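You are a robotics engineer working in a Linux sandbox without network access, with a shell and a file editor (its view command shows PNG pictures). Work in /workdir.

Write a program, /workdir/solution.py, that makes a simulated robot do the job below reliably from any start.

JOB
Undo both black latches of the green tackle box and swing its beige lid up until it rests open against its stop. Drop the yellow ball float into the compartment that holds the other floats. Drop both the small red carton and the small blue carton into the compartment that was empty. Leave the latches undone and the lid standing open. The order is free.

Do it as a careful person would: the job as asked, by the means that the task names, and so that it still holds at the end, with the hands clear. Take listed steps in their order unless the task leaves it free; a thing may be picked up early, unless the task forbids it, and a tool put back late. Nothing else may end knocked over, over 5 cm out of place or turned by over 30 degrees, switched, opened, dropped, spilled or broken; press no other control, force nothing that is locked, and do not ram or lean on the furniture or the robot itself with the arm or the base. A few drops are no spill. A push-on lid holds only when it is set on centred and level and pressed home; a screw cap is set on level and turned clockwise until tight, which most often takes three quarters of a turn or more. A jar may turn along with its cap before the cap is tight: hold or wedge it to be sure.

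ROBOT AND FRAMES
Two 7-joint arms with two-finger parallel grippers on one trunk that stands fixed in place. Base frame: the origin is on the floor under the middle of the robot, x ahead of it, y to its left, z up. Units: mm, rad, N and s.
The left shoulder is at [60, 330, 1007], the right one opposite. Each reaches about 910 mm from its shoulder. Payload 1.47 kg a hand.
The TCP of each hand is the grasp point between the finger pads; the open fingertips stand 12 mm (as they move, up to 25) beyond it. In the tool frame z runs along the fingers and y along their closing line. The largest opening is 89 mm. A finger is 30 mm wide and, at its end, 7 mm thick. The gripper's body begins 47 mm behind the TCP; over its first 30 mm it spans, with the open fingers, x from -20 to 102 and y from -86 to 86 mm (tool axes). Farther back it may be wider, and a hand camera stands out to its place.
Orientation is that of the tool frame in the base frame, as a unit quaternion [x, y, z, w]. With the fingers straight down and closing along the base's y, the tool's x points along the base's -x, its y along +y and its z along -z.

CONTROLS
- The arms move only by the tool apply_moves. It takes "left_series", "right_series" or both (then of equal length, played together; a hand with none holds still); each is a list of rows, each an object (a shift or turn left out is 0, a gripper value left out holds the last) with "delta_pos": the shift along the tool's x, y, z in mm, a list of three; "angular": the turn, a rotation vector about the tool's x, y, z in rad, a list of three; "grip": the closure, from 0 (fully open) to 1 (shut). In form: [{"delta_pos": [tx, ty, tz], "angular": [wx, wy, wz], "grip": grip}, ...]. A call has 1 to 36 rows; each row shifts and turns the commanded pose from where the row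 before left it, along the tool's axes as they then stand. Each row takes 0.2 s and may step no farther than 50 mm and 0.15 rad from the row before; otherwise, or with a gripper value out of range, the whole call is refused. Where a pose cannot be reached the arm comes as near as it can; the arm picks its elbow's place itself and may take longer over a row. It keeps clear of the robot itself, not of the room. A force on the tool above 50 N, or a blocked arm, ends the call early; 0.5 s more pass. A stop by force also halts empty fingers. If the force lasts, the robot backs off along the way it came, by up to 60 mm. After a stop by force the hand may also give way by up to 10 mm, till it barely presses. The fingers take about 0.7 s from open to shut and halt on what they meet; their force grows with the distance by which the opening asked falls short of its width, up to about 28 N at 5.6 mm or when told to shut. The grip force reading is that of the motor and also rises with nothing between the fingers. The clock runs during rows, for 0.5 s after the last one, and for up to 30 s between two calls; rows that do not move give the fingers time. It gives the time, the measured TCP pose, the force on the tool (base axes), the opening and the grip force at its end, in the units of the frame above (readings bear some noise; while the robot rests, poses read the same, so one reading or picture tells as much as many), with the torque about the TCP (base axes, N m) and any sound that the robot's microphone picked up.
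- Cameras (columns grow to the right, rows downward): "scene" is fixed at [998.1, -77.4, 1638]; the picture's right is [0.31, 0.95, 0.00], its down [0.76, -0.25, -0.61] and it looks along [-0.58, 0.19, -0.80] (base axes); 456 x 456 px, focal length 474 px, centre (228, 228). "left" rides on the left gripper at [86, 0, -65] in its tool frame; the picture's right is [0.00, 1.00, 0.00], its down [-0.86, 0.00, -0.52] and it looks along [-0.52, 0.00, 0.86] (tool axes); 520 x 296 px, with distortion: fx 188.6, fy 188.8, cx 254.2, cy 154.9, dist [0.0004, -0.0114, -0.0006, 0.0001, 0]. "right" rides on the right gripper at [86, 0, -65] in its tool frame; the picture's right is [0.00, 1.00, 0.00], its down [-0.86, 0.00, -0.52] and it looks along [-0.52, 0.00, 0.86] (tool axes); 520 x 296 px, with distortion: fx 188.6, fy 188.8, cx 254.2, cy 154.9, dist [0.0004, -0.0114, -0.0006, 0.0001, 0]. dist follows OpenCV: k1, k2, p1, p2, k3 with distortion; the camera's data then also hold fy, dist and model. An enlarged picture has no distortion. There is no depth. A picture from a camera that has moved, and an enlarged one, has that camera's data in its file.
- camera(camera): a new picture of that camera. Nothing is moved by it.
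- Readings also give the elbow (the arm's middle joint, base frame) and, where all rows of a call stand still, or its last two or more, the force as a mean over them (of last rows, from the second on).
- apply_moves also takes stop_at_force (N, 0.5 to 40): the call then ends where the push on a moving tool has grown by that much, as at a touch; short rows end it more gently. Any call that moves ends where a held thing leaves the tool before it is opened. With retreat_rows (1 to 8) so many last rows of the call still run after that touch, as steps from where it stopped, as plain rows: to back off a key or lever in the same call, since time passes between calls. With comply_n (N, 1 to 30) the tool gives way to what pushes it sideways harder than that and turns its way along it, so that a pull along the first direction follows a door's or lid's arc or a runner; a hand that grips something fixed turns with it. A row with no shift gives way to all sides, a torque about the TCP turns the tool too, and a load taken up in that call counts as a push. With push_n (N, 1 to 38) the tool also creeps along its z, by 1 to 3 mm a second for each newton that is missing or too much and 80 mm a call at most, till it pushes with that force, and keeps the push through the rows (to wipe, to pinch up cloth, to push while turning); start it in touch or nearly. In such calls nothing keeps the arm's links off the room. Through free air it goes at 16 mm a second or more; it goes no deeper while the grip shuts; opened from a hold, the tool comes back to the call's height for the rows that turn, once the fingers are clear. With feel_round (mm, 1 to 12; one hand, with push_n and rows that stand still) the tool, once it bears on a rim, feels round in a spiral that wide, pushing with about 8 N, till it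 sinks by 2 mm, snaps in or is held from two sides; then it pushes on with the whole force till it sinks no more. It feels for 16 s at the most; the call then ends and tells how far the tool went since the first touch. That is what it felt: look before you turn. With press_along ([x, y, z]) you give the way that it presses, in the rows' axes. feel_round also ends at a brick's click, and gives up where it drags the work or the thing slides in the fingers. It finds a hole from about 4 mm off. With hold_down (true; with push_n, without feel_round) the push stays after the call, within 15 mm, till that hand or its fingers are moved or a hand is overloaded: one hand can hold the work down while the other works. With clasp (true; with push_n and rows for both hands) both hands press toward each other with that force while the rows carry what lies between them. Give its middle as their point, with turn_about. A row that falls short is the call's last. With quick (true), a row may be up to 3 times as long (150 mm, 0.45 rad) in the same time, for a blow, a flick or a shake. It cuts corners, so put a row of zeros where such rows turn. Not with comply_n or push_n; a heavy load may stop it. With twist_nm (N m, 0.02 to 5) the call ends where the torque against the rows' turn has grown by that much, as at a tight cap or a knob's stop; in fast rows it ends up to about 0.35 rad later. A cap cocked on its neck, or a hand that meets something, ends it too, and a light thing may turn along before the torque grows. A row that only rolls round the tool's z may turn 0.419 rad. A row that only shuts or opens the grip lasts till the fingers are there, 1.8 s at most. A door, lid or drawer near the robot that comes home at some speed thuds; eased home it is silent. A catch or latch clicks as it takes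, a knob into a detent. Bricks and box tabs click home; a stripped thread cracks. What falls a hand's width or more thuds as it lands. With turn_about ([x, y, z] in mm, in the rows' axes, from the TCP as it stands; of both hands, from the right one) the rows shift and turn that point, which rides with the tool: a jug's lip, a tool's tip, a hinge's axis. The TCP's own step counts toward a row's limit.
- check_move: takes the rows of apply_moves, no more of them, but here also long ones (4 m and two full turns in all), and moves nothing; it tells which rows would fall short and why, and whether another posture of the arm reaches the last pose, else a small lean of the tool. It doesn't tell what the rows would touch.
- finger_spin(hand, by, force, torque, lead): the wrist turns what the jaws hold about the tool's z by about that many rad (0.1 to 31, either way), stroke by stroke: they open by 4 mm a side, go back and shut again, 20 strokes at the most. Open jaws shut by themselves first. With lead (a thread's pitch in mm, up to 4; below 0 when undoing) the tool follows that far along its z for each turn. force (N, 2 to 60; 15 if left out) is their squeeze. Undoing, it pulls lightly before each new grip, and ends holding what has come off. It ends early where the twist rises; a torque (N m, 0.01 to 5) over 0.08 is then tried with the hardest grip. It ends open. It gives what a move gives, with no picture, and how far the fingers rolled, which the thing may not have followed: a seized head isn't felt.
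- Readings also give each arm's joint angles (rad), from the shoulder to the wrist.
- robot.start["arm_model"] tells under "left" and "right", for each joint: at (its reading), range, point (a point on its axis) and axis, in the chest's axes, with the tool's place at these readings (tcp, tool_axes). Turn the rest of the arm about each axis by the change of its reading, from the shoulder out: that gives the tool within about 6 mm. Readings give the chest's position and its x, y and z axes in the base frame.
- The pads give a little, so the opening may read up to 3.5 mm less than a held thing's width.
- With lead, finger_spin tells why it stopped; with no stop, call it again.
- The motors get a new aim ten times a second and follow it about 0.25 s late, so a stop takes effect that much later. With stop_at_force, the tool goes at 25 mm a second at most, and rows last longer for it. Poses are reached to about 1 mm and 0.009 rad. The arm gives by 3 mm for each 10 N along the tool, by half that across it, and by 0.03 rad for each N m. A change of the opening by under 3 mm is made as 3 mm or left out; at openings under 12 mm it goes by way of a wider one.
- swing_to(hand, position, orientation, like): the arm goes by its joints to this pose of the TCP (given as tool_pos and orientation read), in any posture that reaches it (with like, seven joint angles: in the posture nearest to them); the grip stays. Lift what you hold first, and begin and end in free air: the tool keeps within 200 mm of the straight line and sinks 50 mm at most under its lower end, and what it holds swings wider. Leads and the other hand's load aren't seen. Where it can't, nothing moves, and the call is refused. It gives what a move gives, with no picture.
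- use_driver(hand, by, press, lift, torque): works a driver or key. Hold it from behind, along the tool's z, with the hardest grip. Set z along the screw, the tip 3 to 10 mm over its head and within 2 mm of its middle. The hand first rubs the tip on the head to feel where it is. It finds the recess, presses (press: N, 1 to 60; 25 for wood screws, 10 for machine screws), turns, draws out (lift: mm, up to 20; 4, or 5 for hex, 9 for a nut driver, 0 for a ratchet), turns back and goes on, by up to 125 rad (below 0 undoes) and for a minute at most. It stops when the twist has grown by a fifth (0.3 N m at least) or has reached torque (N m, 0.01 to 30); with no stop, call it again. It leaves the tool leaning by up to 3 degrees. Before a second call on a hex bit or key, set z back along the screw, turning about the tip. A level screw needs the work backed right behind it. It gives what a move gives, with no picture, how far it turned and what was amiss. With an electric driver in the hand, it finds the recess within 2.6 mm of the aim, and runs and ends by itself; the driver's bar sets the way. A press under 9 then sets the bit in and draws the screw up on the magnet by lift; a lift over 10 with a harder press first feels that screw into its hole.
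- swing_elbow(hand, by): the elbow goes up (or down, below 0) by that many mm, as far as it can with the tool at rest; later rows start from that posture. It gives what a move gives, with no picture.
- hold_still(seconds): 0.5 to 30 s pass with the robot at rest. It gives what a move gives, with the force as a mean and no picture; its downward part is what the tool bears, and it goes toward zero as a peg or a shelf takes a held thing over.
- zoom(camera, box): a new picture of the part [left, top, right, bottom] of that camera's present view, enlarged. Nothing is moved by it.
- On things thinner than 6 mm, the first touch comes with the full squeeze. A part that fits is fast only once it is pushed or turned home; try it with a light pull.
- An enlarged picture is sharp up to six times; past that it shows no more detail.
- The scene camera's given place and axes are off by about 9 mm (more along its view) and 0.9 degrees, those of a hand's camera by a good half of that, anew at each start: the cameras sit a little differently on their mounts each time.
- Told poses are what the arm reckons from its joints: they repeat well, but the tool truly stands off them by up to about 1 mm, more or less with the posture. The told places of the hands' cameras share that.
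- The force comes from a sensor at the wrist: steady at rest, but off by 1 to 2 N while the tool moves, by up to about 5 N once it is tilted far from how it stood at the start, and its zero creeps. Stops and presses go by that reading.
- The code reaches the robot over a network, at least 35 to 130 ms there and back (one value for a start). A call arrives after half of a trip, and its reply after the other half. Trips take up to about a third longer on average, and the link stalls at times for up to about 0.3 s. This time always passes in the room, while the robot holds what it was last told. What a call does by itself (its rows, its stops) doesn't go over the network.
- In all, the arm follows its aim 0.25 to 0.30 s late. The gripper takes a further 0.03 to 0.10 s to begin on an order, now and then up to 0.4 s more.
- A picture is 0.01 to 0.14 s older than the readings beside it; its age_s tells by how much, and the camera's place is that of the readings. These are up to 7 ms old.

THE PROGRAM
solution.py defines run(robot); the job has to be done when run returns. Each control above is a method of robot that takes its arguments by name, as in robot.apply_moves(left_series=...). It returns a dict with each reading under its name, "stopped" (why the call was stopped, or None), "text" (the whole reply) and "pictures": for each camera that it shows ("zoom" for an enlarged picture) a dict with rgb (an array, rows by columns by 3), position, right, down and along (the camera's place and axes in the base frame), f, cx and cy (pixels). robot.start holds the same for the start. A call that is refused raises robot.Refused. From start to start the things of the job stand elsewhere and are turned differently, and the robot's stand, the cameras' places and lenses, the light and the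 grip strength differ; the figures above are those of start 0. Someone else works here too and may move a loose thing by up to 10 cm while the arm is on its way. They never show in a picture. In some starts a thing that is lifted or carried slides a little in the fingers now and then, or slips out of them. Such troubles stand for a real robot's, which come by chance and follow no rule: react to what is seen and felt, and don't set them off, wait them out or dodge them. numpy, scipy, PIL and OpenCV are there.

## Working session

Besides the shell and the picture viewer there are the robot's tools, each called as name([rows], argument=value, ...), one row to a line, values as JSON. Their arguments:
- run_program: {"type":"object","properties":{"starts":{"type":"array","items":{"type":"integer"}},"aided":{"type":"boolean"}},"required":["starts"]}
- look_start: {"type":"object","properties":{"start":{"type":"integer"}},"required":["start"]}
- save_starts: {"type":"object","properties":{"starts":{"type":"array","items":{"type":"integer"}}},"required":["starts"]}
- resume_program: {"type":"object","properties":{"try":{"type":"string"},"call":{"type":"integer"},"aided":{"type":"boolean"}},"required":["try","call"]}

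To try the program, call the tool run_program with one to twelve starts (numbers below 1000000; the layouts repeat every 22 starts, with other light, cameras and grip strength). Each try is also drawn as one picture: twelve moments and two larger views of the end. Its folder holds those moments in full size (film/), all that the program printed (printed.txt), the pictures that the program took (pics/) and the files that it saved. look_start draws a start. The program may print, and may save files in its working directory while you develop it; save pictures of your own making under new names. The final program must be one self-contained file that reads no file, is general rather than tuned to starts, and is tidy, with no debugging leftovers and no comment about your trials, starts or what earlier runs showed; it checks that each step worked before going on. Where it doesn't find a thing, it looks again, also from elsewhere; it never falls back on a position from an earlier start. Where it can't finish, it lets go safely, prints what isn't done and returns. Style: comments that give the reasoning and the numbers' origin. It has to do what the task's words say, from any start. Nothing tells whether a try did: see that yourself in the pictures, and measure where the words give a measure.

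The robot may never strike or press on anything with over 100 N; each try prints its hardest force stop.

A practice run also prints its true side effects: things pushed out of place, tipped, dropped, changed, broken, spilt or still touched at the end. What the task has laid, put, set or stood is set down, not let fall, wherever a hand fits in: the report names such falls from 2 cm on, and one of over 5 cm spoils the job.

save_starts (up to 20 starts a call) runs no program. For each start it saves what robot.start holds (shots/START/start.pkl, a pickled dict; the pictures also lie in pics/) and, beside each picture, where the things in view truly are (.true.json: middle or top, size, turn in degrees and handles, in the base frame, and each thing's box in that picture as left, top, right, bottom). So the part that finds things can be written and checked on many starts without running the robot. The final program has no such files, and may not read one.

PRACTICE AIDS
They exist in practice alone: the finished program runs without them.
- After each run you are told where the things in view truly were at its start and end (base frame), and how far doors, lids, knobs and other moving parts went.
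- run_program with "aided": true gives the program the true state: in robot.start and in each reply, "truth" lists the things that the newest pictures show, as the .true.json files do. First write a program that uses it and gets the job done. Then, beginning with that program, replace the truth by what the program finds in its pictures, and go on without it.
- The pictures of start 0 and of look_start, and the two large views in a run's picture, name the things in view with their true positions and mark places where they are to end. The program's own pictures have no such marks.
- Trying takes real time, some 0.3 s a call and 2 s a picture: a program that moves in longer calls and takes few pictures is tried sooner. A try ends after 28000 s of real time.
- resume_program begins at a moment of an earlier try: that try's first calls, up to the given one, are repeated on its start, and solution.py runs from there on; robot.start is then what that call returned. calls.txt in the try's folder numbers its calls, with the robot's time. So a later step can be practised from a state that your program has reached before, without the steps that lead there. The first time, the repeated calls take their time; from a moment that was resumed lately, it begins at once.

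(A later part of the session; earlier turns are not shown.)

View /workdir/m0.png

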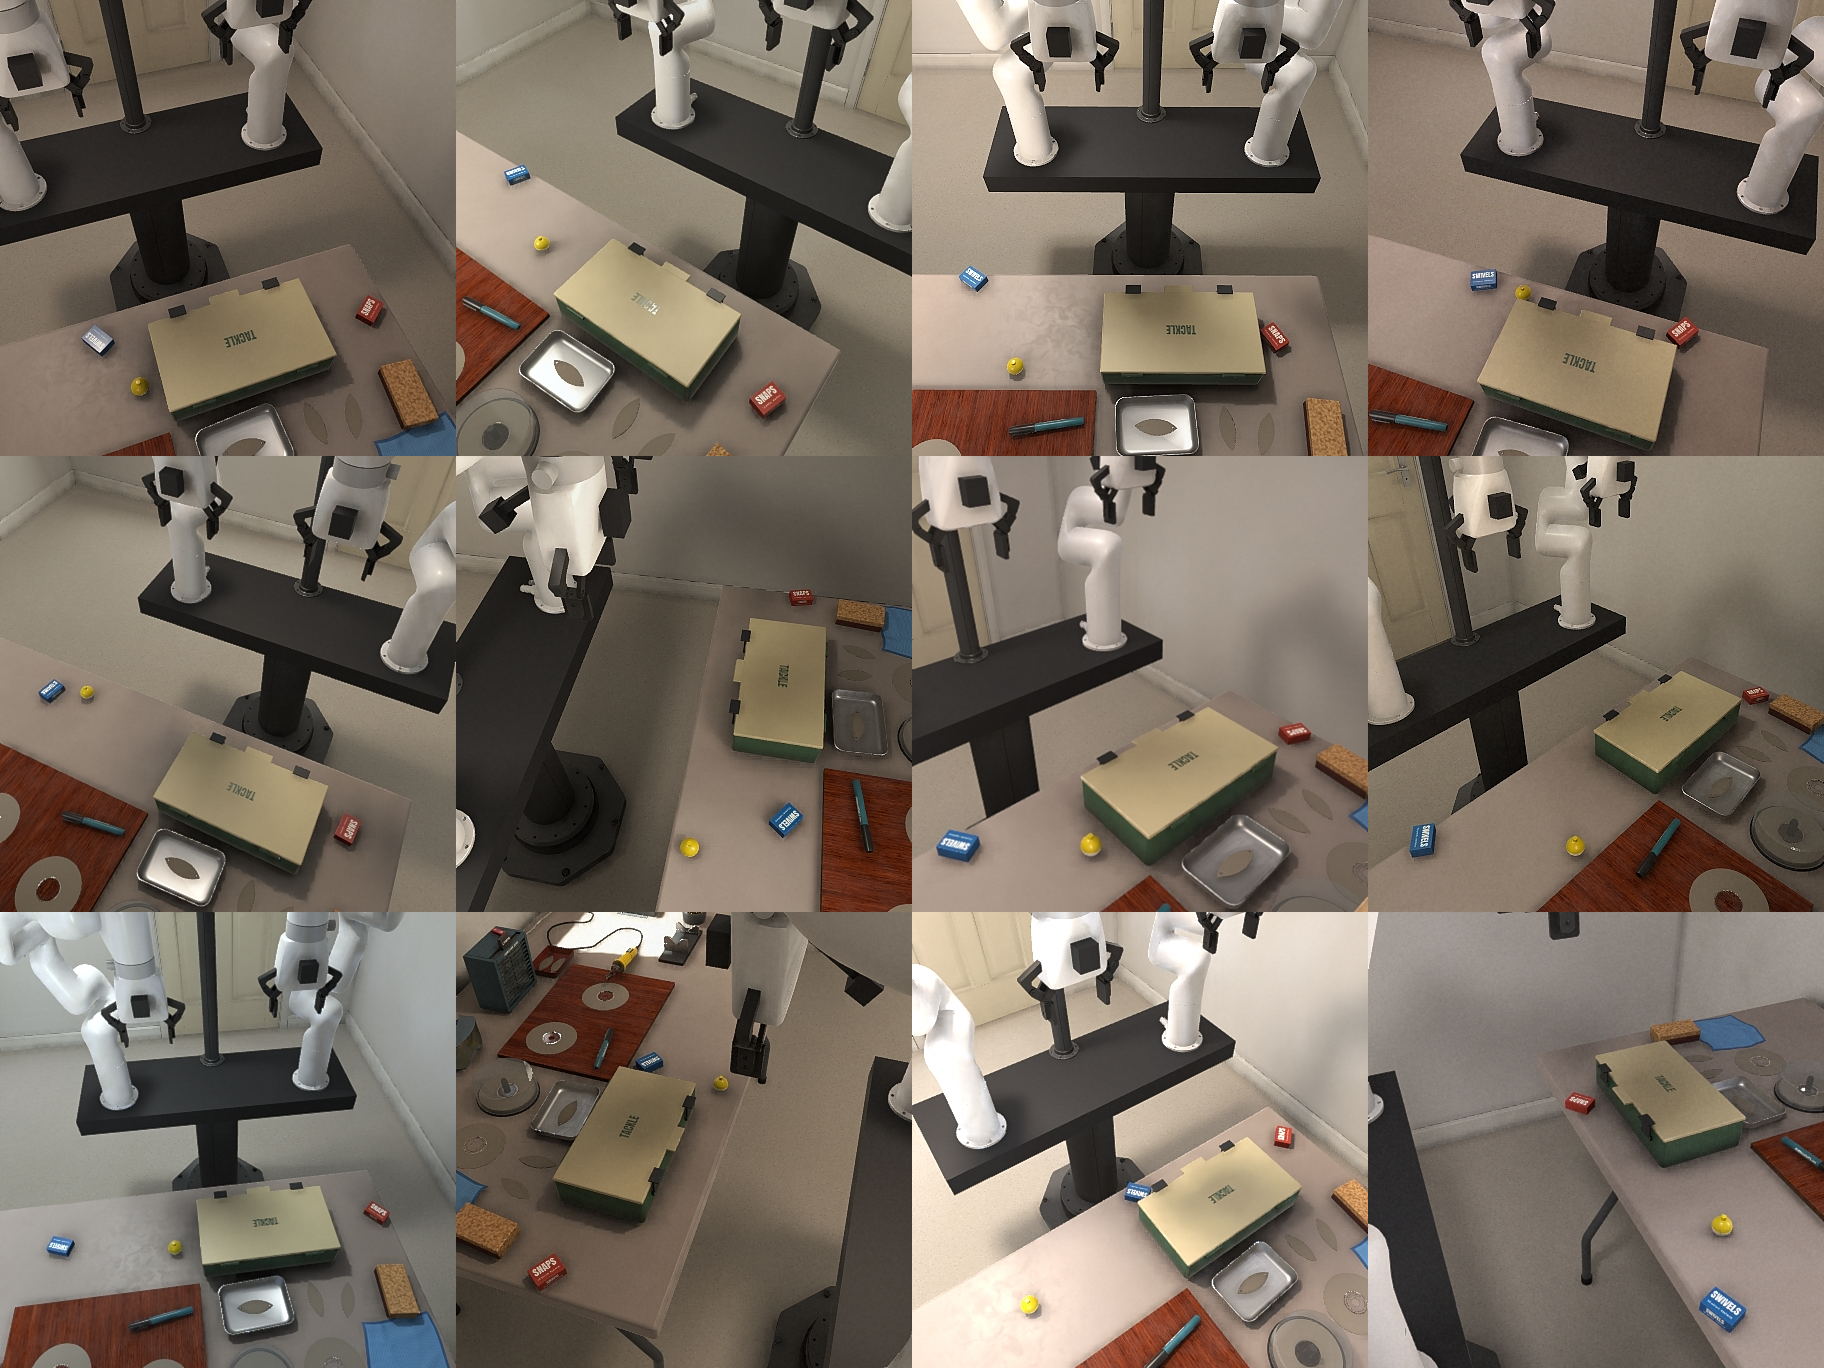

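View /workdir/m1.png

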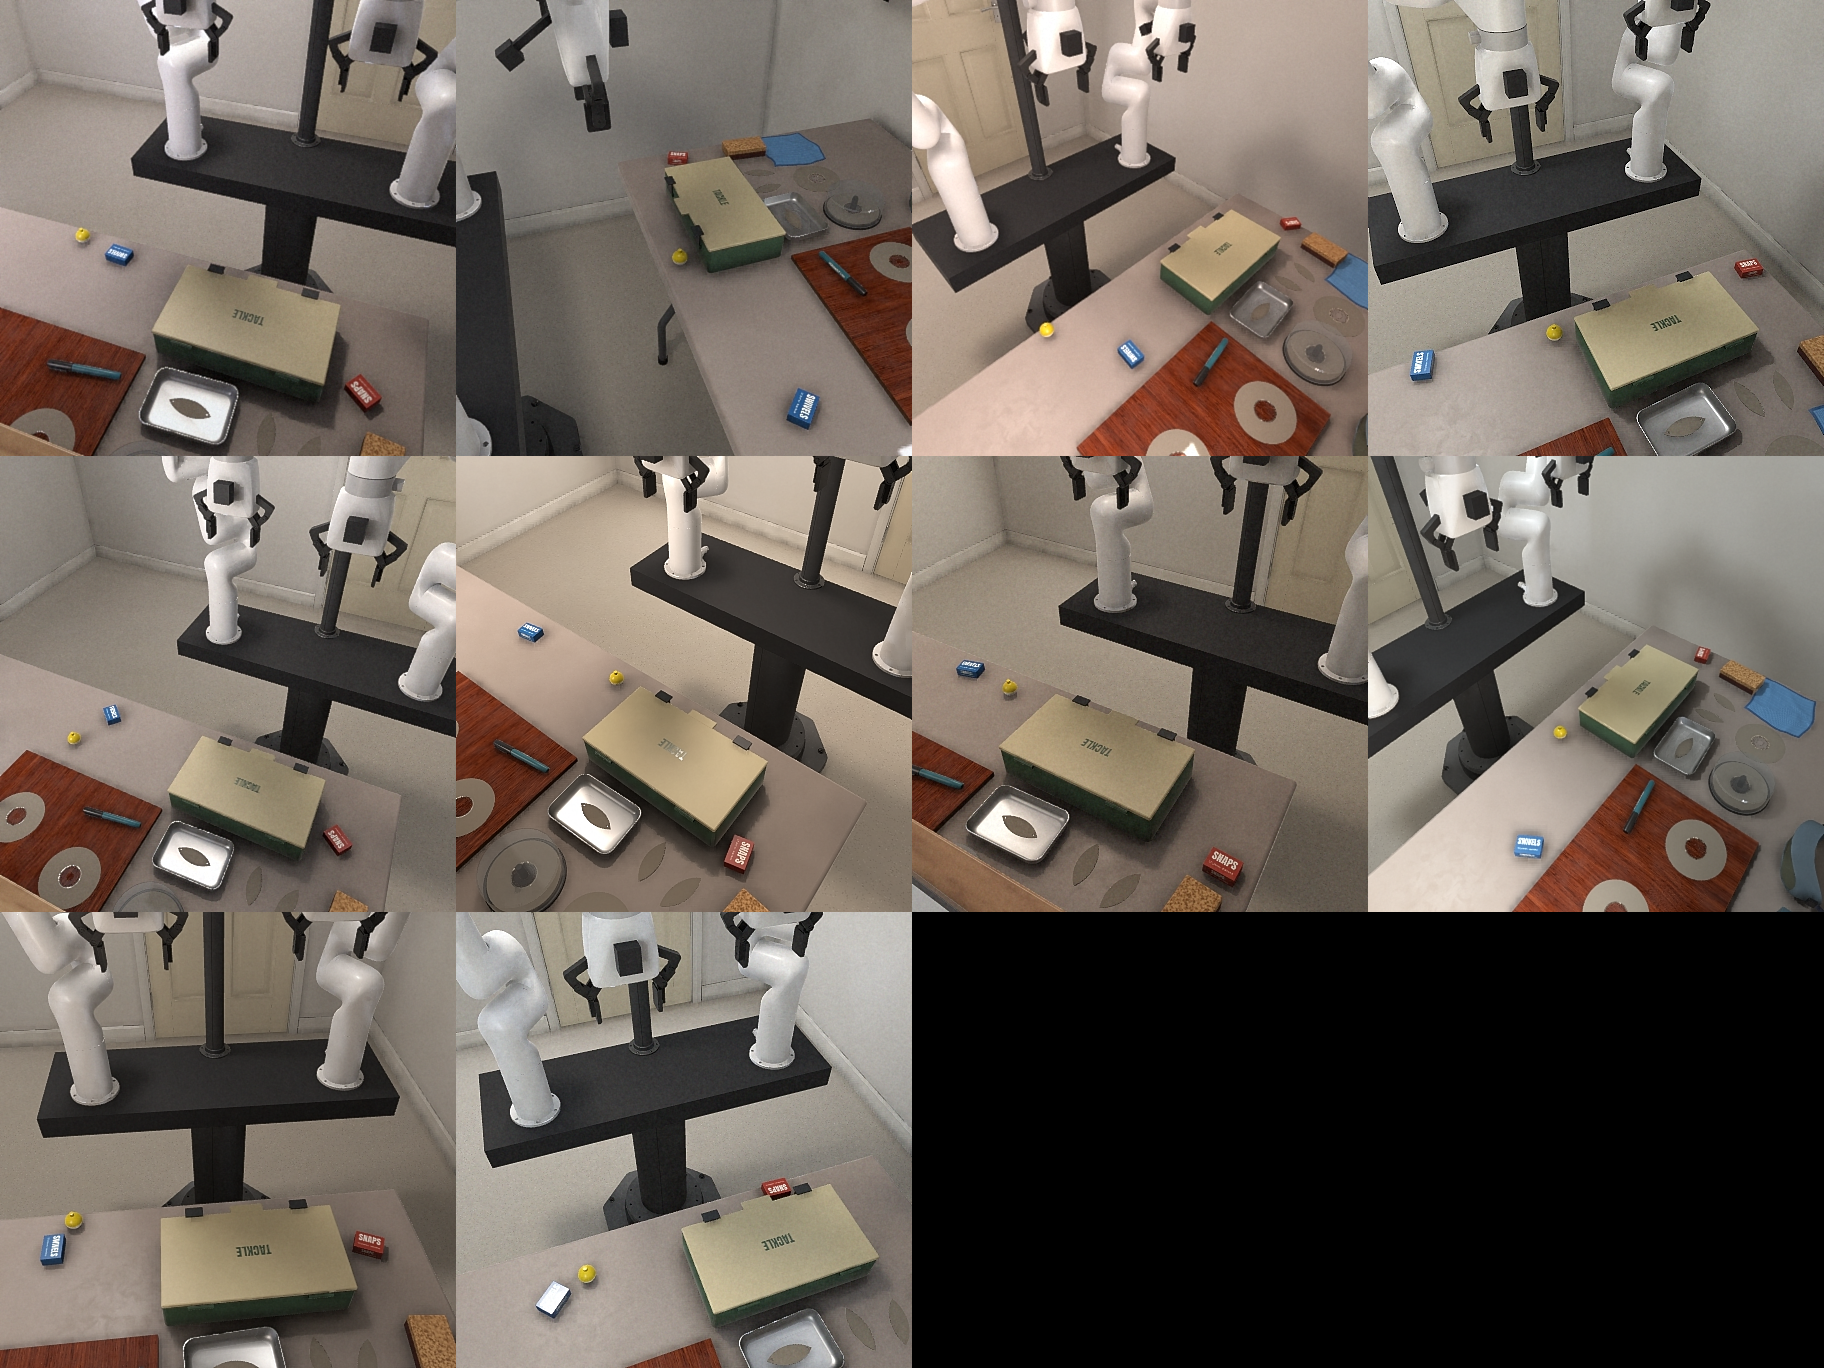

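```bash
cd /workdir; mkdir -p dev; cat > dev/lib.py <<'E'
import numpy as np, cv2, pickle
from scipy.spatial.transform import Rotation as Rot
DOWN=np.array([[-1.,0,0],[0,1,0],[0,0,-1]])
def rz(a): return Rot.from_rotvec([0,0,np.radians(a)]).as_matrix()
def ry(a): return Rot.from_rotvec([0,np.radians(a),0]).as_matrix()
def rx(a): return Rot.from_rotvec([np.radians(a),0,0]).as_matrix()
class Bot:
    def __init__(s,robot):
        s.r=robot; s.last=robot.start; s.n=0
    def pose(s,h):
        return np.array(s.last[h+'_tool_pos'],float), Rot.from_quat(s.last[h+'_orientation']).as_matrix()
    def rows(s,p0,R0,way,step=45,turn=0.14):
        rows=[]
        for w in way:
            p1,R1=np.array(w[0],float),w[1]
            rv=Rot.from_matrix(R0.T@R1).as_rotvec()
            n=max(1,int(np.ceil(max(np.linalg.norm(p1-p0)/step,np.linalg.norm(rv)/turn))))
            for i in range(n):
                Rn=R0@Rot.from_rotvec(rv*i/n).as_matrix()
                r={'delta_pos':(Rn.T@(p1-p0)/n).tolist(),'angular':(rv/n).tolist()}
                if len(w)>2 and w[2] is not None: r['grip']=w[2]
                rows.append(r)
            p0,R0=p1,R1
        return rows
    def path(s,h,way,step=45,turn=0.14,**kw):
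        p0,R0=s.pose(h)
        rows=s.rows(p0,R0,way,step,turn)
        for i in range(0,len(rows),36):
            s.last=s.r.apply_moves(**{h+'_series':rows[i:i+36]},**kw)
            if s.last['stopped']: break
        p,R=s.pose(h)
        print(h,'t',s.last['time_s'],'pos',p,'err',np.round(p-way[-1][0],1),'rerr',np.round(np.degrees(Rot.from_matrix(R@way[-1][1].T).as_rotvec()),1),'F',s.last[h+'_wrist_force'],'w',s.last[h+'_gripper_width'],s.last[h+'_grip_force'],'stop',s.last['stopped'],[l for l in s.last['text'].split('\n') if 'sound' in l], list(s.last.get('pictures',{})))
        return s.last
    def go(s,h,p,R,g=None,**kw): return s.path(h,[(p,R,g)],**kw)
    def grip(s,h,g):
        s.last=s.r.apply_moves(**{h+'_series':[{'grip':g}]})
        print('grip',g,s.last[h+'_gripper_width'],s.last[h+'_grip_force'],s.last[h+'_wrist_force'])
E
cat > dev/e1.py <<'E'
def run(robot):
    b=Bot(robot)
    r=b.go('left',[349,300,1213],DOWN)
    print(r['text'])
    b.go('right',[480,-45,960],DOWN)
    r=robot.camera(camera='right'); print(r['text'], r.keys())
    r=robot.zoom(camera='right',box=[200,100,320,200]); print(r['text']); print({k:(v if k!='rgb' else v.shape) for k,v in r['pictures']['zoom'].items()})
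    b.go('right',[500,-45,860],ry(-25)@DOWN)
    robot.camera(camera='right')
    robot.zoom(camera='right',box=[180,100,340,260])
    b.go('right',[500,-45,920],DOWN)
    b.go('right',[545,-170,860],rz(90)@DOWN)
    robot.camera(camera='right')
    robot.zoom(camera='right',box=[180,100,340,260])
    b.go('right',[520,-170,900],rz(90)@DOWN)
    b.go('right',[520,-170,810],rz(90)@DOWN)
    robot.camera(camera='right')
    robot.zoom(camera='right',box=[120,130,280,290])
    robot.zoom(camera='scene',box=[0,0,200,200])
E
cat dev/lib.py dev/e1.py > solution.py
```

```text
(no output)
```

run_program(starts=[1], aided=true)

```text
start 1: the program ran to its end; ended at 11 s after 16 calls; force stops 0; side effects: none; picture: runs/003_start1/film.png
truly, at the start (base frame, mm): left tackle box latch middle [561.0, 145.0, 823.0], turned to -0.0 degrees (shut 0.0, open 80.0); right tackle box latch middle [561.0, -45.0, 823.0], turned to -0.0 degrees (shut 0.0, open 80.0); tackle box lid middle [649.0, 50.0, 827.0], turned to -0.0 degrees (shut 0.0, open 104.0); fishing float middle [637.0, -254.0, 778.0], turned 63.0 degrees; carton of swivels middle [515.0, -472.0, 770.0], turned 158.0 degrees; carton of snaps middle [651.0, 314.0, 770.0], turned 162.0 degrees
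truly, at the end (base frame, mm): left tackle box latch middle [561.0, 145.0, 823.0], turned to -0.0 degrees (shut 0.0, open 80.0); right tackle box latch middle [561.0, -45.0, 823.0], turned to -0.0 degrees (shut 0.0, open 80.0); tackle box lid middle [649.0, 50.0, 827.0], turned to -0.0 degrees (shut 0.0, open 104.0); fishing float middle [637.0, -254.0, 778.0], turned 63.0 degrees; carton of swivels middle [515.0, -472.0, 770.0], turned 158.0 degrees; carton of snaps middle [651.0, 314.0, 770.0], turned 162.0 degrees; tackle box middle [650.0, 50.0, 791.0], turned -90.0 degrees; marker pen middle [816.0, -194.0, 779.0], turned -169.0 degrees; marker cap middle [825.0, -246.0, 780.0], turned -169.0 degrees; steel dish middle [815.0, 0.0, 771.0], turned -87.0 degrees; pierced flasher leaf middle [816.0, 0.0, 765.0], turned -85.0 degrees; rough flasher leaf middle [815.0, 134.0, 761.0], turned -70.0 degrees; teak board middle [900.0, -315.0, 766.0], turned -90.0 degrees; green disc middle [955.0, -205.0, 773.0], turned -78.0 degrees
truly, parts that move: left tackle box latch turns from 0 (shut) to 80 (open) degrees: -0 at the start, -0 to -0 on the way, -0 at the end; right tackle box latch turns from 0 (shut) to 80 (open) degrees: -0 at the start, -0 to -0 on the way, -0 at the end; tackle box lid turns from 0 (shut) to 104 (open) degrees: -0 at the start, -0 to -0 on the way, -0 at the end
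left t 1.4 pos [ 348.4  299.7 1212.5] err [-0.6 -0.3 -0.5] rerr [-0.1  0.  -0.1] F [0.1, -0.7, -0.3] w 88.7 0.1 stop None [] []
time_s: 1.4
left_tool_pos: [348.4, 299.7, 1212.5]
left_orientation: [0.001, 1.0, -0.001, 0.0]
left_wrist_force: [0.1, -0.7, -0.3]
left_moment: [0.09, 0.02, -0.01]
left_gripper_width: 88.7
left_grip_force: 0.1
left_joint angles: [0.817, -0.572, -0.407, 1.777, -0.225, 1.892, -2.745]
left_elbow: [-5.8, 429.9, 1279.0]
right_tool_pos: [353.7, -168.1, 1150.2]
right_orientation: [0.0, 1.0, 0.0, 0.0]
right_wrist_force: [0.1, -0.1, 0.0]
right_moment: [0.02, 0.01, -0.01]
right_gripper_width: 88.7
right_grip_force: 0.1
right_joint angles: [1.211, -0.518, -0.48, 1.925, -0.232, 1.681, -2.381]
right_elbow: [45.9, -435.8, 1285.0]
left joints allow a turn about the tool's z of: [1.396, -6.283]
chest position: [0.0, -0.2, 1007.1]
chest axes: [[1.0, 0.0, 0.0], [0.0, 1.0, 0.0001], [0.0, -0.0001, 1.0]]
right t 3.2 pos [480.5 -44.9 960.3] err [0.5 0.1 0.3] rerr [-0.1  0.1 -0.1] F [-0.2, 0.0, 0.5] w 88.7 0.1 stop None [] []
taken dict_keys(['stopped', 'text', 'taken', 'truth', 'pictures'])
2.96 times; it has an f, cx and cy of its own
{'position': array([ 395.4,  -44.3, 1023.8]), 'right': array([ 0.0023,  1.    , -0.0028]), 'down': array([ 8.576e-01, -5.000e-04,  5.143e-01]), 'along': array([ 0.5143, -0.0036, -0.8576]), 'f': 558.2, 'cx': 242.7, 'cy': 161.9, 'age_s': 0.054, 'rgb': (295, 520, 3)}
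right t 4.8 pos [499.6 -44.5 859.8] err [-0.4  0.5 -0.2] rerr [0.1 0.2 0.1] F [-0.1, 0.3, 0.1] w 88.7 0.0 stop None [] []
right t 6.5 pos [499.7 -44.7 919.9] err [-0.3  0.3 -0.1] rerr [ 0.  -0.1 -0.1] F [-0.1, -0.4, 0.1] w 88.7 0.1 stop None [] []
right t 9.3 pos [ 533.8 -135.2  877.7] err [-11.2  34.8  17.7] rerr [  0.5  -0.2 -25.9] F [-0.2, -0.2, -0.2] w 88.7 0.0 stop None [] []
right t 10.4 pos [ 532.3 -136.   876.9] err [ 12.3  34.  -23.1] rerr [  0.2  -0.1 -25.7] F [0.2, -0.4, -0.2] w 88.7 0.1 stop None [] []
right t 11.2 pos [ 532.4 -136.2  876.8] err [12.4 33.8 66.8] rerr [  0.2  -0.1 -25.8] F [0.1, -0.1, 0.0] w 88.7 0.1 stop None [] []
```

```bash
cd /workdir; ls -R runs/003_start1; cat runs/003_start1/calls.txt | cut -c1-300
```

```text
runs/003_start1:
calls.txt
film
film.png
pics
printed.txt
solution.py

runs/003_start1/film:
00_0s.png
01_0s.png
02_0s.png
03_6s.png
04_6s.png
05_6s.png
06_6s.png
07_6s.png
08_6s.png
09_11s.png
10_11s.png
11_11s.png

runs/003_start1/pics:
000_left.json
000_left.png
000_right.json
000_right.png
000_scene.json
000_scene.png
003_right.json
003_right.png
004_zoom.json
004_zoom.png
006_right.json
006_right.png
007_zoom.json
007_zoom.png
011_right.json
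011_right.png
012_zoom.json
012_zoom.png
015_right.json
015_right.png
016_zoom.json
016_zoom.png
017_zoom.json
017_zoom.png
1 1.4 s apply_moves
2 3.2 s apply_moves
3 3.2 s camera
4 3.3 s zoom
5 4.8 s apply_moves
6 4.9 s camera
7 5.0 s zoom
8 6.5 s apply_moves
9 9.3 s apply_moves
10 9.4 s camera
11 9.4 s zoom
12 10.4 s apply_moves
13 11.2 s apply_moves
14 11.2 s camera
15 11.3 s zoom
16 11.3 s zoom
```

View /workdir/runs/003_start1/film.png

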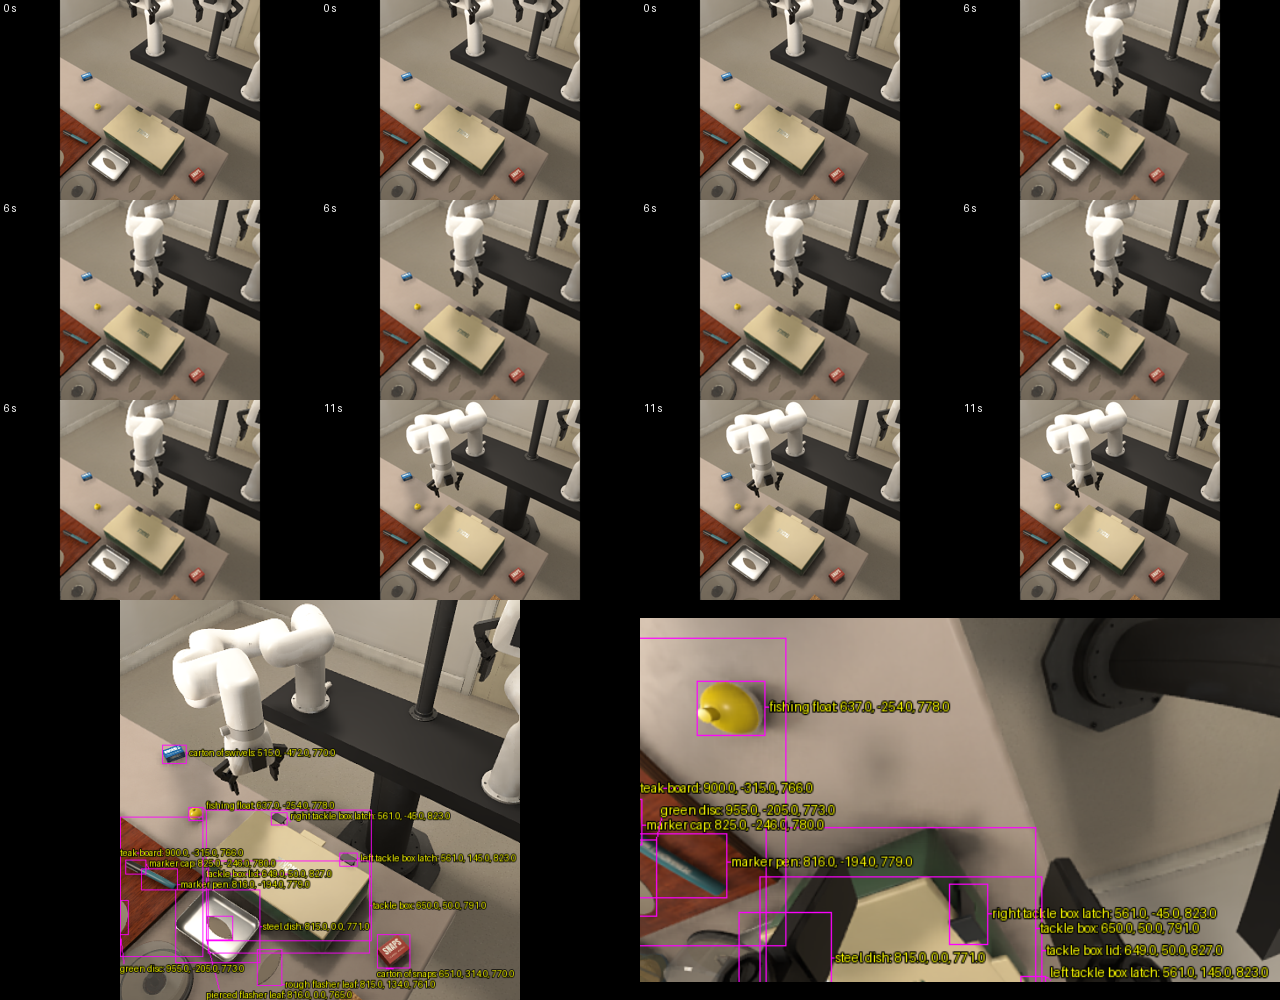

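```bash
cd /workdir; cat > dev/mont.py <<'E'
import sys,glob
from PIL import Image,ImageDraw
def mont(files,out,cols=2,scale=1.0):
    ims=[Image.open(f).convert('RGB') for f in files]
    w=int(max(i.width for i in ims)*scale);h=int(max(i.height for i in ims)*scale)
    W=Image.new('RGB',(w*cols,h*((len(ims)+cols-1)//cols)))
    for k,(i,f) in enumerate(zip(ims,files)):
        i=i.resize((int(i.width*scale),int(i.height*scale)),Image.LANCZOS)
        ImageDraw.Draw(i).text((3,3),'/'.join(x for x in f.split('/')[-3:] if x!='pics'),fill=(0,255,0))
        W.paste(i,(k%cols*w,k//cols*h))
    W.save(out)
if __name__=='__main__':
    mont(sys.argv[4:],sys.argv[1],int(sys.argv[2]),float(sys.argv[3]))
E
python3 dev/mont.py m.png 2 1.5 runs/003_start1/pics/0{03,04,06,07,11,12}*.png
```

```text
(no output)
```

View /workdir/m.png

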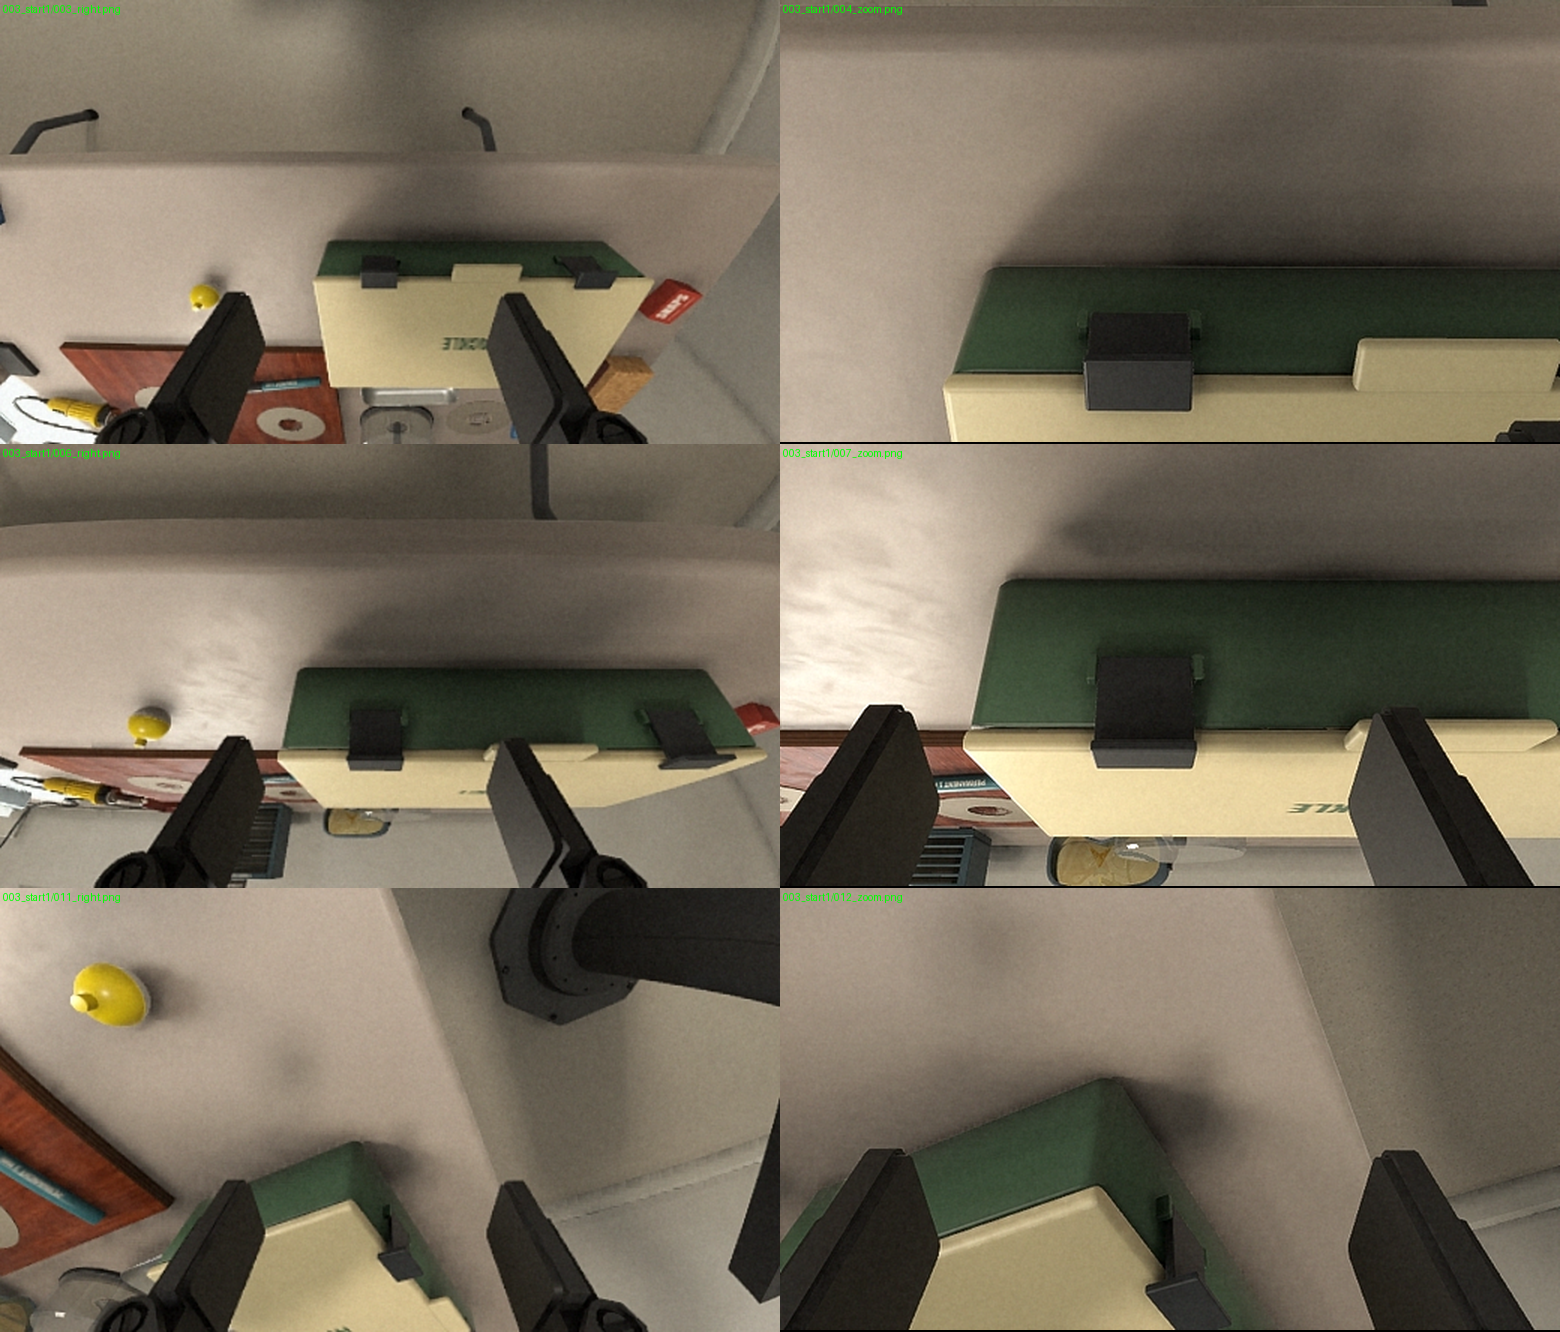

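```bash
cd /workdir; cat >> dev/lib.py <<'E'
def proj(c,P):
    d=np.asarray(P,float)-c['position']; z=d@c['along']
    return np.stack([c['cx']+c['f']*(d@c['right'])/z, c['cy']+c['f']*(d@c['down'])/z],-1)
def zoomat(b,h,P,half=45):
    p,R=b.pose(h)
    c=dict(position=p+R@[86,0,-65],right=R@[0,1,0],down=R@[-.856,0,-.518],along=R@[-.518,0,.856],f=188.6,cx=254,cy=155)
    u,v=proj(c,P); hv=half*296/520
    u=np.clip(u,half,520-half); v=np.clip(v,hv,296-hv)
    return b.r.zoom(camera=h,box=[int(u-half),int(v-hv),int(u+half),int(v+hv)])
def tip(w): return 12+np.sqrt(55**2-(35.465-(89-w)/2)**2)-42.04
def G(w): return float(np.clip(1-w/88.7,0,1))
def truth(r): return {t['name']:t for t in (r['truth']['things'] if isinstance(r['truth'],dict) else r['truth'])}
E
cat > dev/e1.py <<'E'
def run(robot):
    b=Bot(robot)
    r=b.go('left',[349,330,1213],DOWN)
    b.go('right',[500,-45,960],DOWN)
    b.go('right',[540,40,900],rz(-90)@DOWN)
    b.go('right',[540,-10,825],rz(-90)@ry(-15)@DOWN) if 0 else None
    zoomat(b,'right',[561,-45,820])
    b.go('right',[500,60,810],rz(-80)@DOWN) if 0 else None
    b.go('right',[550,170,865],rz(-90)@DOWN)
    zoomat(b,'right',[561,-45,820])
    zoomat(b,'right',[561,145,820],60)
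    b.go('right',[620,-45,900],DOWN)
    zoomat(b,'right',[561,-45,820],60)
    zoomat(b,'right',[561,50,820],60)
    b.go('right',[546,-45,900],DOWN,G(50))
    for w in (70,50,30,15,0,50):
        b.grip('right',G(w))
    b.go('right',[546,-45,815+tip(34)],DOWN,stop_at_force=8)
    robot.camera(camera='right')
    b.grip('right',1)
    robot.camera(camera='right')
    p,R=b.pose('right'); piv=np.array([561,-45,803.])
    for a in range(4,24,4):
        r=b.go('right',piv+ry(-a)@(p-piv),ry(-a)@R)
        print(r['right_moment'], r['text'].split('\n')[-1])
    r=robot.camera(camera='right')
    print({k:v.get('now') for k,v in truth(r).items()})
E
cat dev/lib.py dev/e1.py > solution.py
```

```text
(no output)
```

run_program(starts=[1], aided=true)

```text
start 1: the program ran to its end; ended at 30 s after 27 calls; force stops 0; side effects: tackle latch right is still touched; picture: runs/004_start1/film.png
truly, at the start (base frame, mm): left tackle box latch middle [561.0, 145.0, 823.0], turned to -0.0 degrees (shut 0.0, open 80.0); right tackle box latch middle [561.0, -45.0, 823.0], turned to -0.0 degrees (shut 0.0, open 80.0); tackle box lid middle [649.0, 50.0, 827.0], turned to -0.0 degrees (shut 0.0, open 104.0); fishing float middle [637.0, -254.0, 778.0], turned 63.0 degrees; carton of swivels middle [515.0, -472.0, 770.0], turned 158.0 degrees; carton of snaps middle [651.0, 314.0, 770.0], turned 162.0 degrees
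truly, at the end (base frame, mm): left tackle box latch middle [559.0, 145.0, 823.0], turned to 0.0 degrees (shut 0.0, open 80.0); right tackle box latch middle [557.0, -45.0, 823.0], turned to 0.3 degrees (shut 0.0, open 80.0); tackle box lid middle [646.0, 49.0, 827.0], turned to -0.0 degrees (shut 0.0, open 104.0); fishing float middle [637.0, -254.0, 778.0], turned 63.0 degrees; carton of swivels middle [515.0, -472.0, 770.0], turned 158.0 degrees; carton of snaps middle [651.0, 314.0, 770.0], turned 162.0 degrees; tackle box middle [647.0, 49.0, 791.0], turned -90.0 degrees; steel dish middle [815.0, 0.0, 771.0], turned -87.0 degrees; pierced flasher leaf middle [816.0, 0.0, 765.0], turned -85.0 degrees; marker pen middle [816.0, -194.0, 779.0], turned -169.0 degrees; rough flasher leaf middle [815.0, 134.0, 761.0], turned -70.0 degrees; marker cap middle [825.0, -246.0, 780.0], turned -169.0 degrees; smooth flasher leaf middle [825.0, 206.0, 761.0], turned -98.0 degrees; spindle cover middle [965.0, -15.0, 788.0], turned -90.0 degrees; spare disc middle [965.0, -15.0, 771.0], turned -16.0 degrees; spare disc middle [965.0, -15.0, 770.0], turned -53.0 degrees
truly, parts that move: left tackle box latch turns from 0 (shut) to 80 (open) degrees: -0 at the start, -0 to -0 on the way, 0 at the end; right tackle box latch turns from 0 (shut) to 80 (open) degrees: -0 at the start, -0 to 0.3 on the way, 0.3 at the end; tackle box lid turns from 0 (shut) to 104 (open) degrees: -0 at the start, -0 to -0 on the way, -0 at the end
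4.2 pos [499.5 -44.3 961.3] err [-0.5  0.7  1.3] rerr [ 0.   0.  -0.1] F [-0.1, 0.0, -0.2] w 88.7 0.1 stop None [] []
right t 7.9 pos [539.9  40.6 899.2] err [-0.1  0.6 -0.8] rerr [ 0.  -0.2  0.2] F [-0.1, -0.1, -0.1] w 88.7 0.1 stop None [] []
right t 10.0 pos [549.7 169.7 866. ] err [-0.3 -0.3  1. ] rerr [0.1 0.2 0.1] F [0.0, -0.2, -0.1] w 88.7 0.1 stop None [] []
right t 13.9 pos [620.3 -44.7 899.1] err [ 0.3  0.3 -0.9] rerr [ 0.1 -0.1 -0.3] F [0.0, -0.3, 0.1] w 88.7 0.3 stop None [] []
right t 15.0 pos [545.3 -46.1 899.7] err [-0.7 -1.1 -0.3] rerr [0.  0.  0.2] F [-0.2, -0.1, -0.3] w 50.0 0.0 stop None [] []
grip 0.21082299887260436 70.0 0.1 [0.1, -0.2, -0.1]
grip 0.43630214205186024 50.0 0.2 [0.2, -0.2, -0.2]
grip 0.6617812852311161 29.9 0.0 [0.1, -0.1, 0.0]
grip 0.830890642615558 14.8 0.0 [0.2, -0.2, 0.0]
grip 1.0 0.0 22.8 [0.3, -0.2, 0.0]
grip 0.43630214205186024 50.0 0.0 [0.2, -0.2, -0.1]
right t 24.4 pos [545.6 -45.3 839.7] err [-0.4 -0.3  0.3] rerr [0.  0.1 0.2] F [-0.1, -0.2, 0.2] w 50.0 0.0 stop None [] []
grip 1 32.0 28.0 [-0.5, -0.6, 0.5]
right t 26.4 pos [543.3 -45.2 838.4] err [0.  0.3 0. ] rerr [-0.1  0.1 -0.3] F [1.9, 0.5, 0.2] w 32.0 27.8 stop None [] []
[0.11, 0.17, -0.18] chest axes: [[1.0, 0.0, -0.0001], [0.0, 1.0, 0.0], [0.0001, 0.0, 1.0]]
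right t 27.2 pos [541.1 -45.3 837.5] err [0.2 0.2 0.5] rerr [-0.1  0.2 -0.2] F [1.6, 0.2, 0.0] w 32.0 28.0 stop None [] []
[-0.01, 0.12, -0.19] chest axes: [[1.0, 0.0, -0.0001], [0.0, 1.0, 0.0], [0.0001, 0.0, 1.0]]
right t 28.0 pos [538.3 -45.8 836. ] err [-0.2 -0.3  0.5] rerr [-0.1 -0.2 -0.1] F [0.0, -0.2, 2.0] w 32.0 27.9 stop None [] []
[-0.32, 0.09, -0.48] chest axes: [[1.0, 0.0, 0.0], [0.0, 1.0, 0.0], [0.0, 0.0, 1.0]]
right t 28.8 pos [537.1 -45.5 834.7] err [0.8 0.  0.8] rerr [-0.1 -0.1 -0. ] F [2.4, -0.6, 1.7] w 32.0 27.7 stop None [] []
[0.06, 0.07, -0.17] chest axes: [[1.0, 0.0, 0.0], [0.0, 1.0, 0.0], [0.0, 0.0, 1.0]]
right t 29.6 pos [535.4 -45.7 833.2] err [ 1.2 -0.2  1.1] rerr [ 0.  -0.4  0. ] F [2.8, -1.5, 5.5] w 32.0 27.8 stop None [] []
[0.08, 0.02, 0.03] chest axes: [[1.0, 0.0, 0.0], [0.0, 1.0, 0.0], [0.0, 0.0, 1.0]]
{'left tackle box latch': -0.0, 'right tackle box latch': 0.3, 'tackle box lid': -0.0, 'fishing float': None, 'carton of swivels': None, 'carton of snaps': None, 'tackle box': None, 'steel dish': None, 'pierced flasher leaf': None, 'marker pen': None, 'rough flasher leaf': None, 'marker cap': None, 'smooth flasher leaf': None, 'spindle cover': None, 'spare disc': None}
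```

```bash
cd /workdir; python3 dev/mont.py m.png 2 1.5 $(ls runs/004_start1/pics/0*.png | grep -v /000_)
```

```text
(no output)
```

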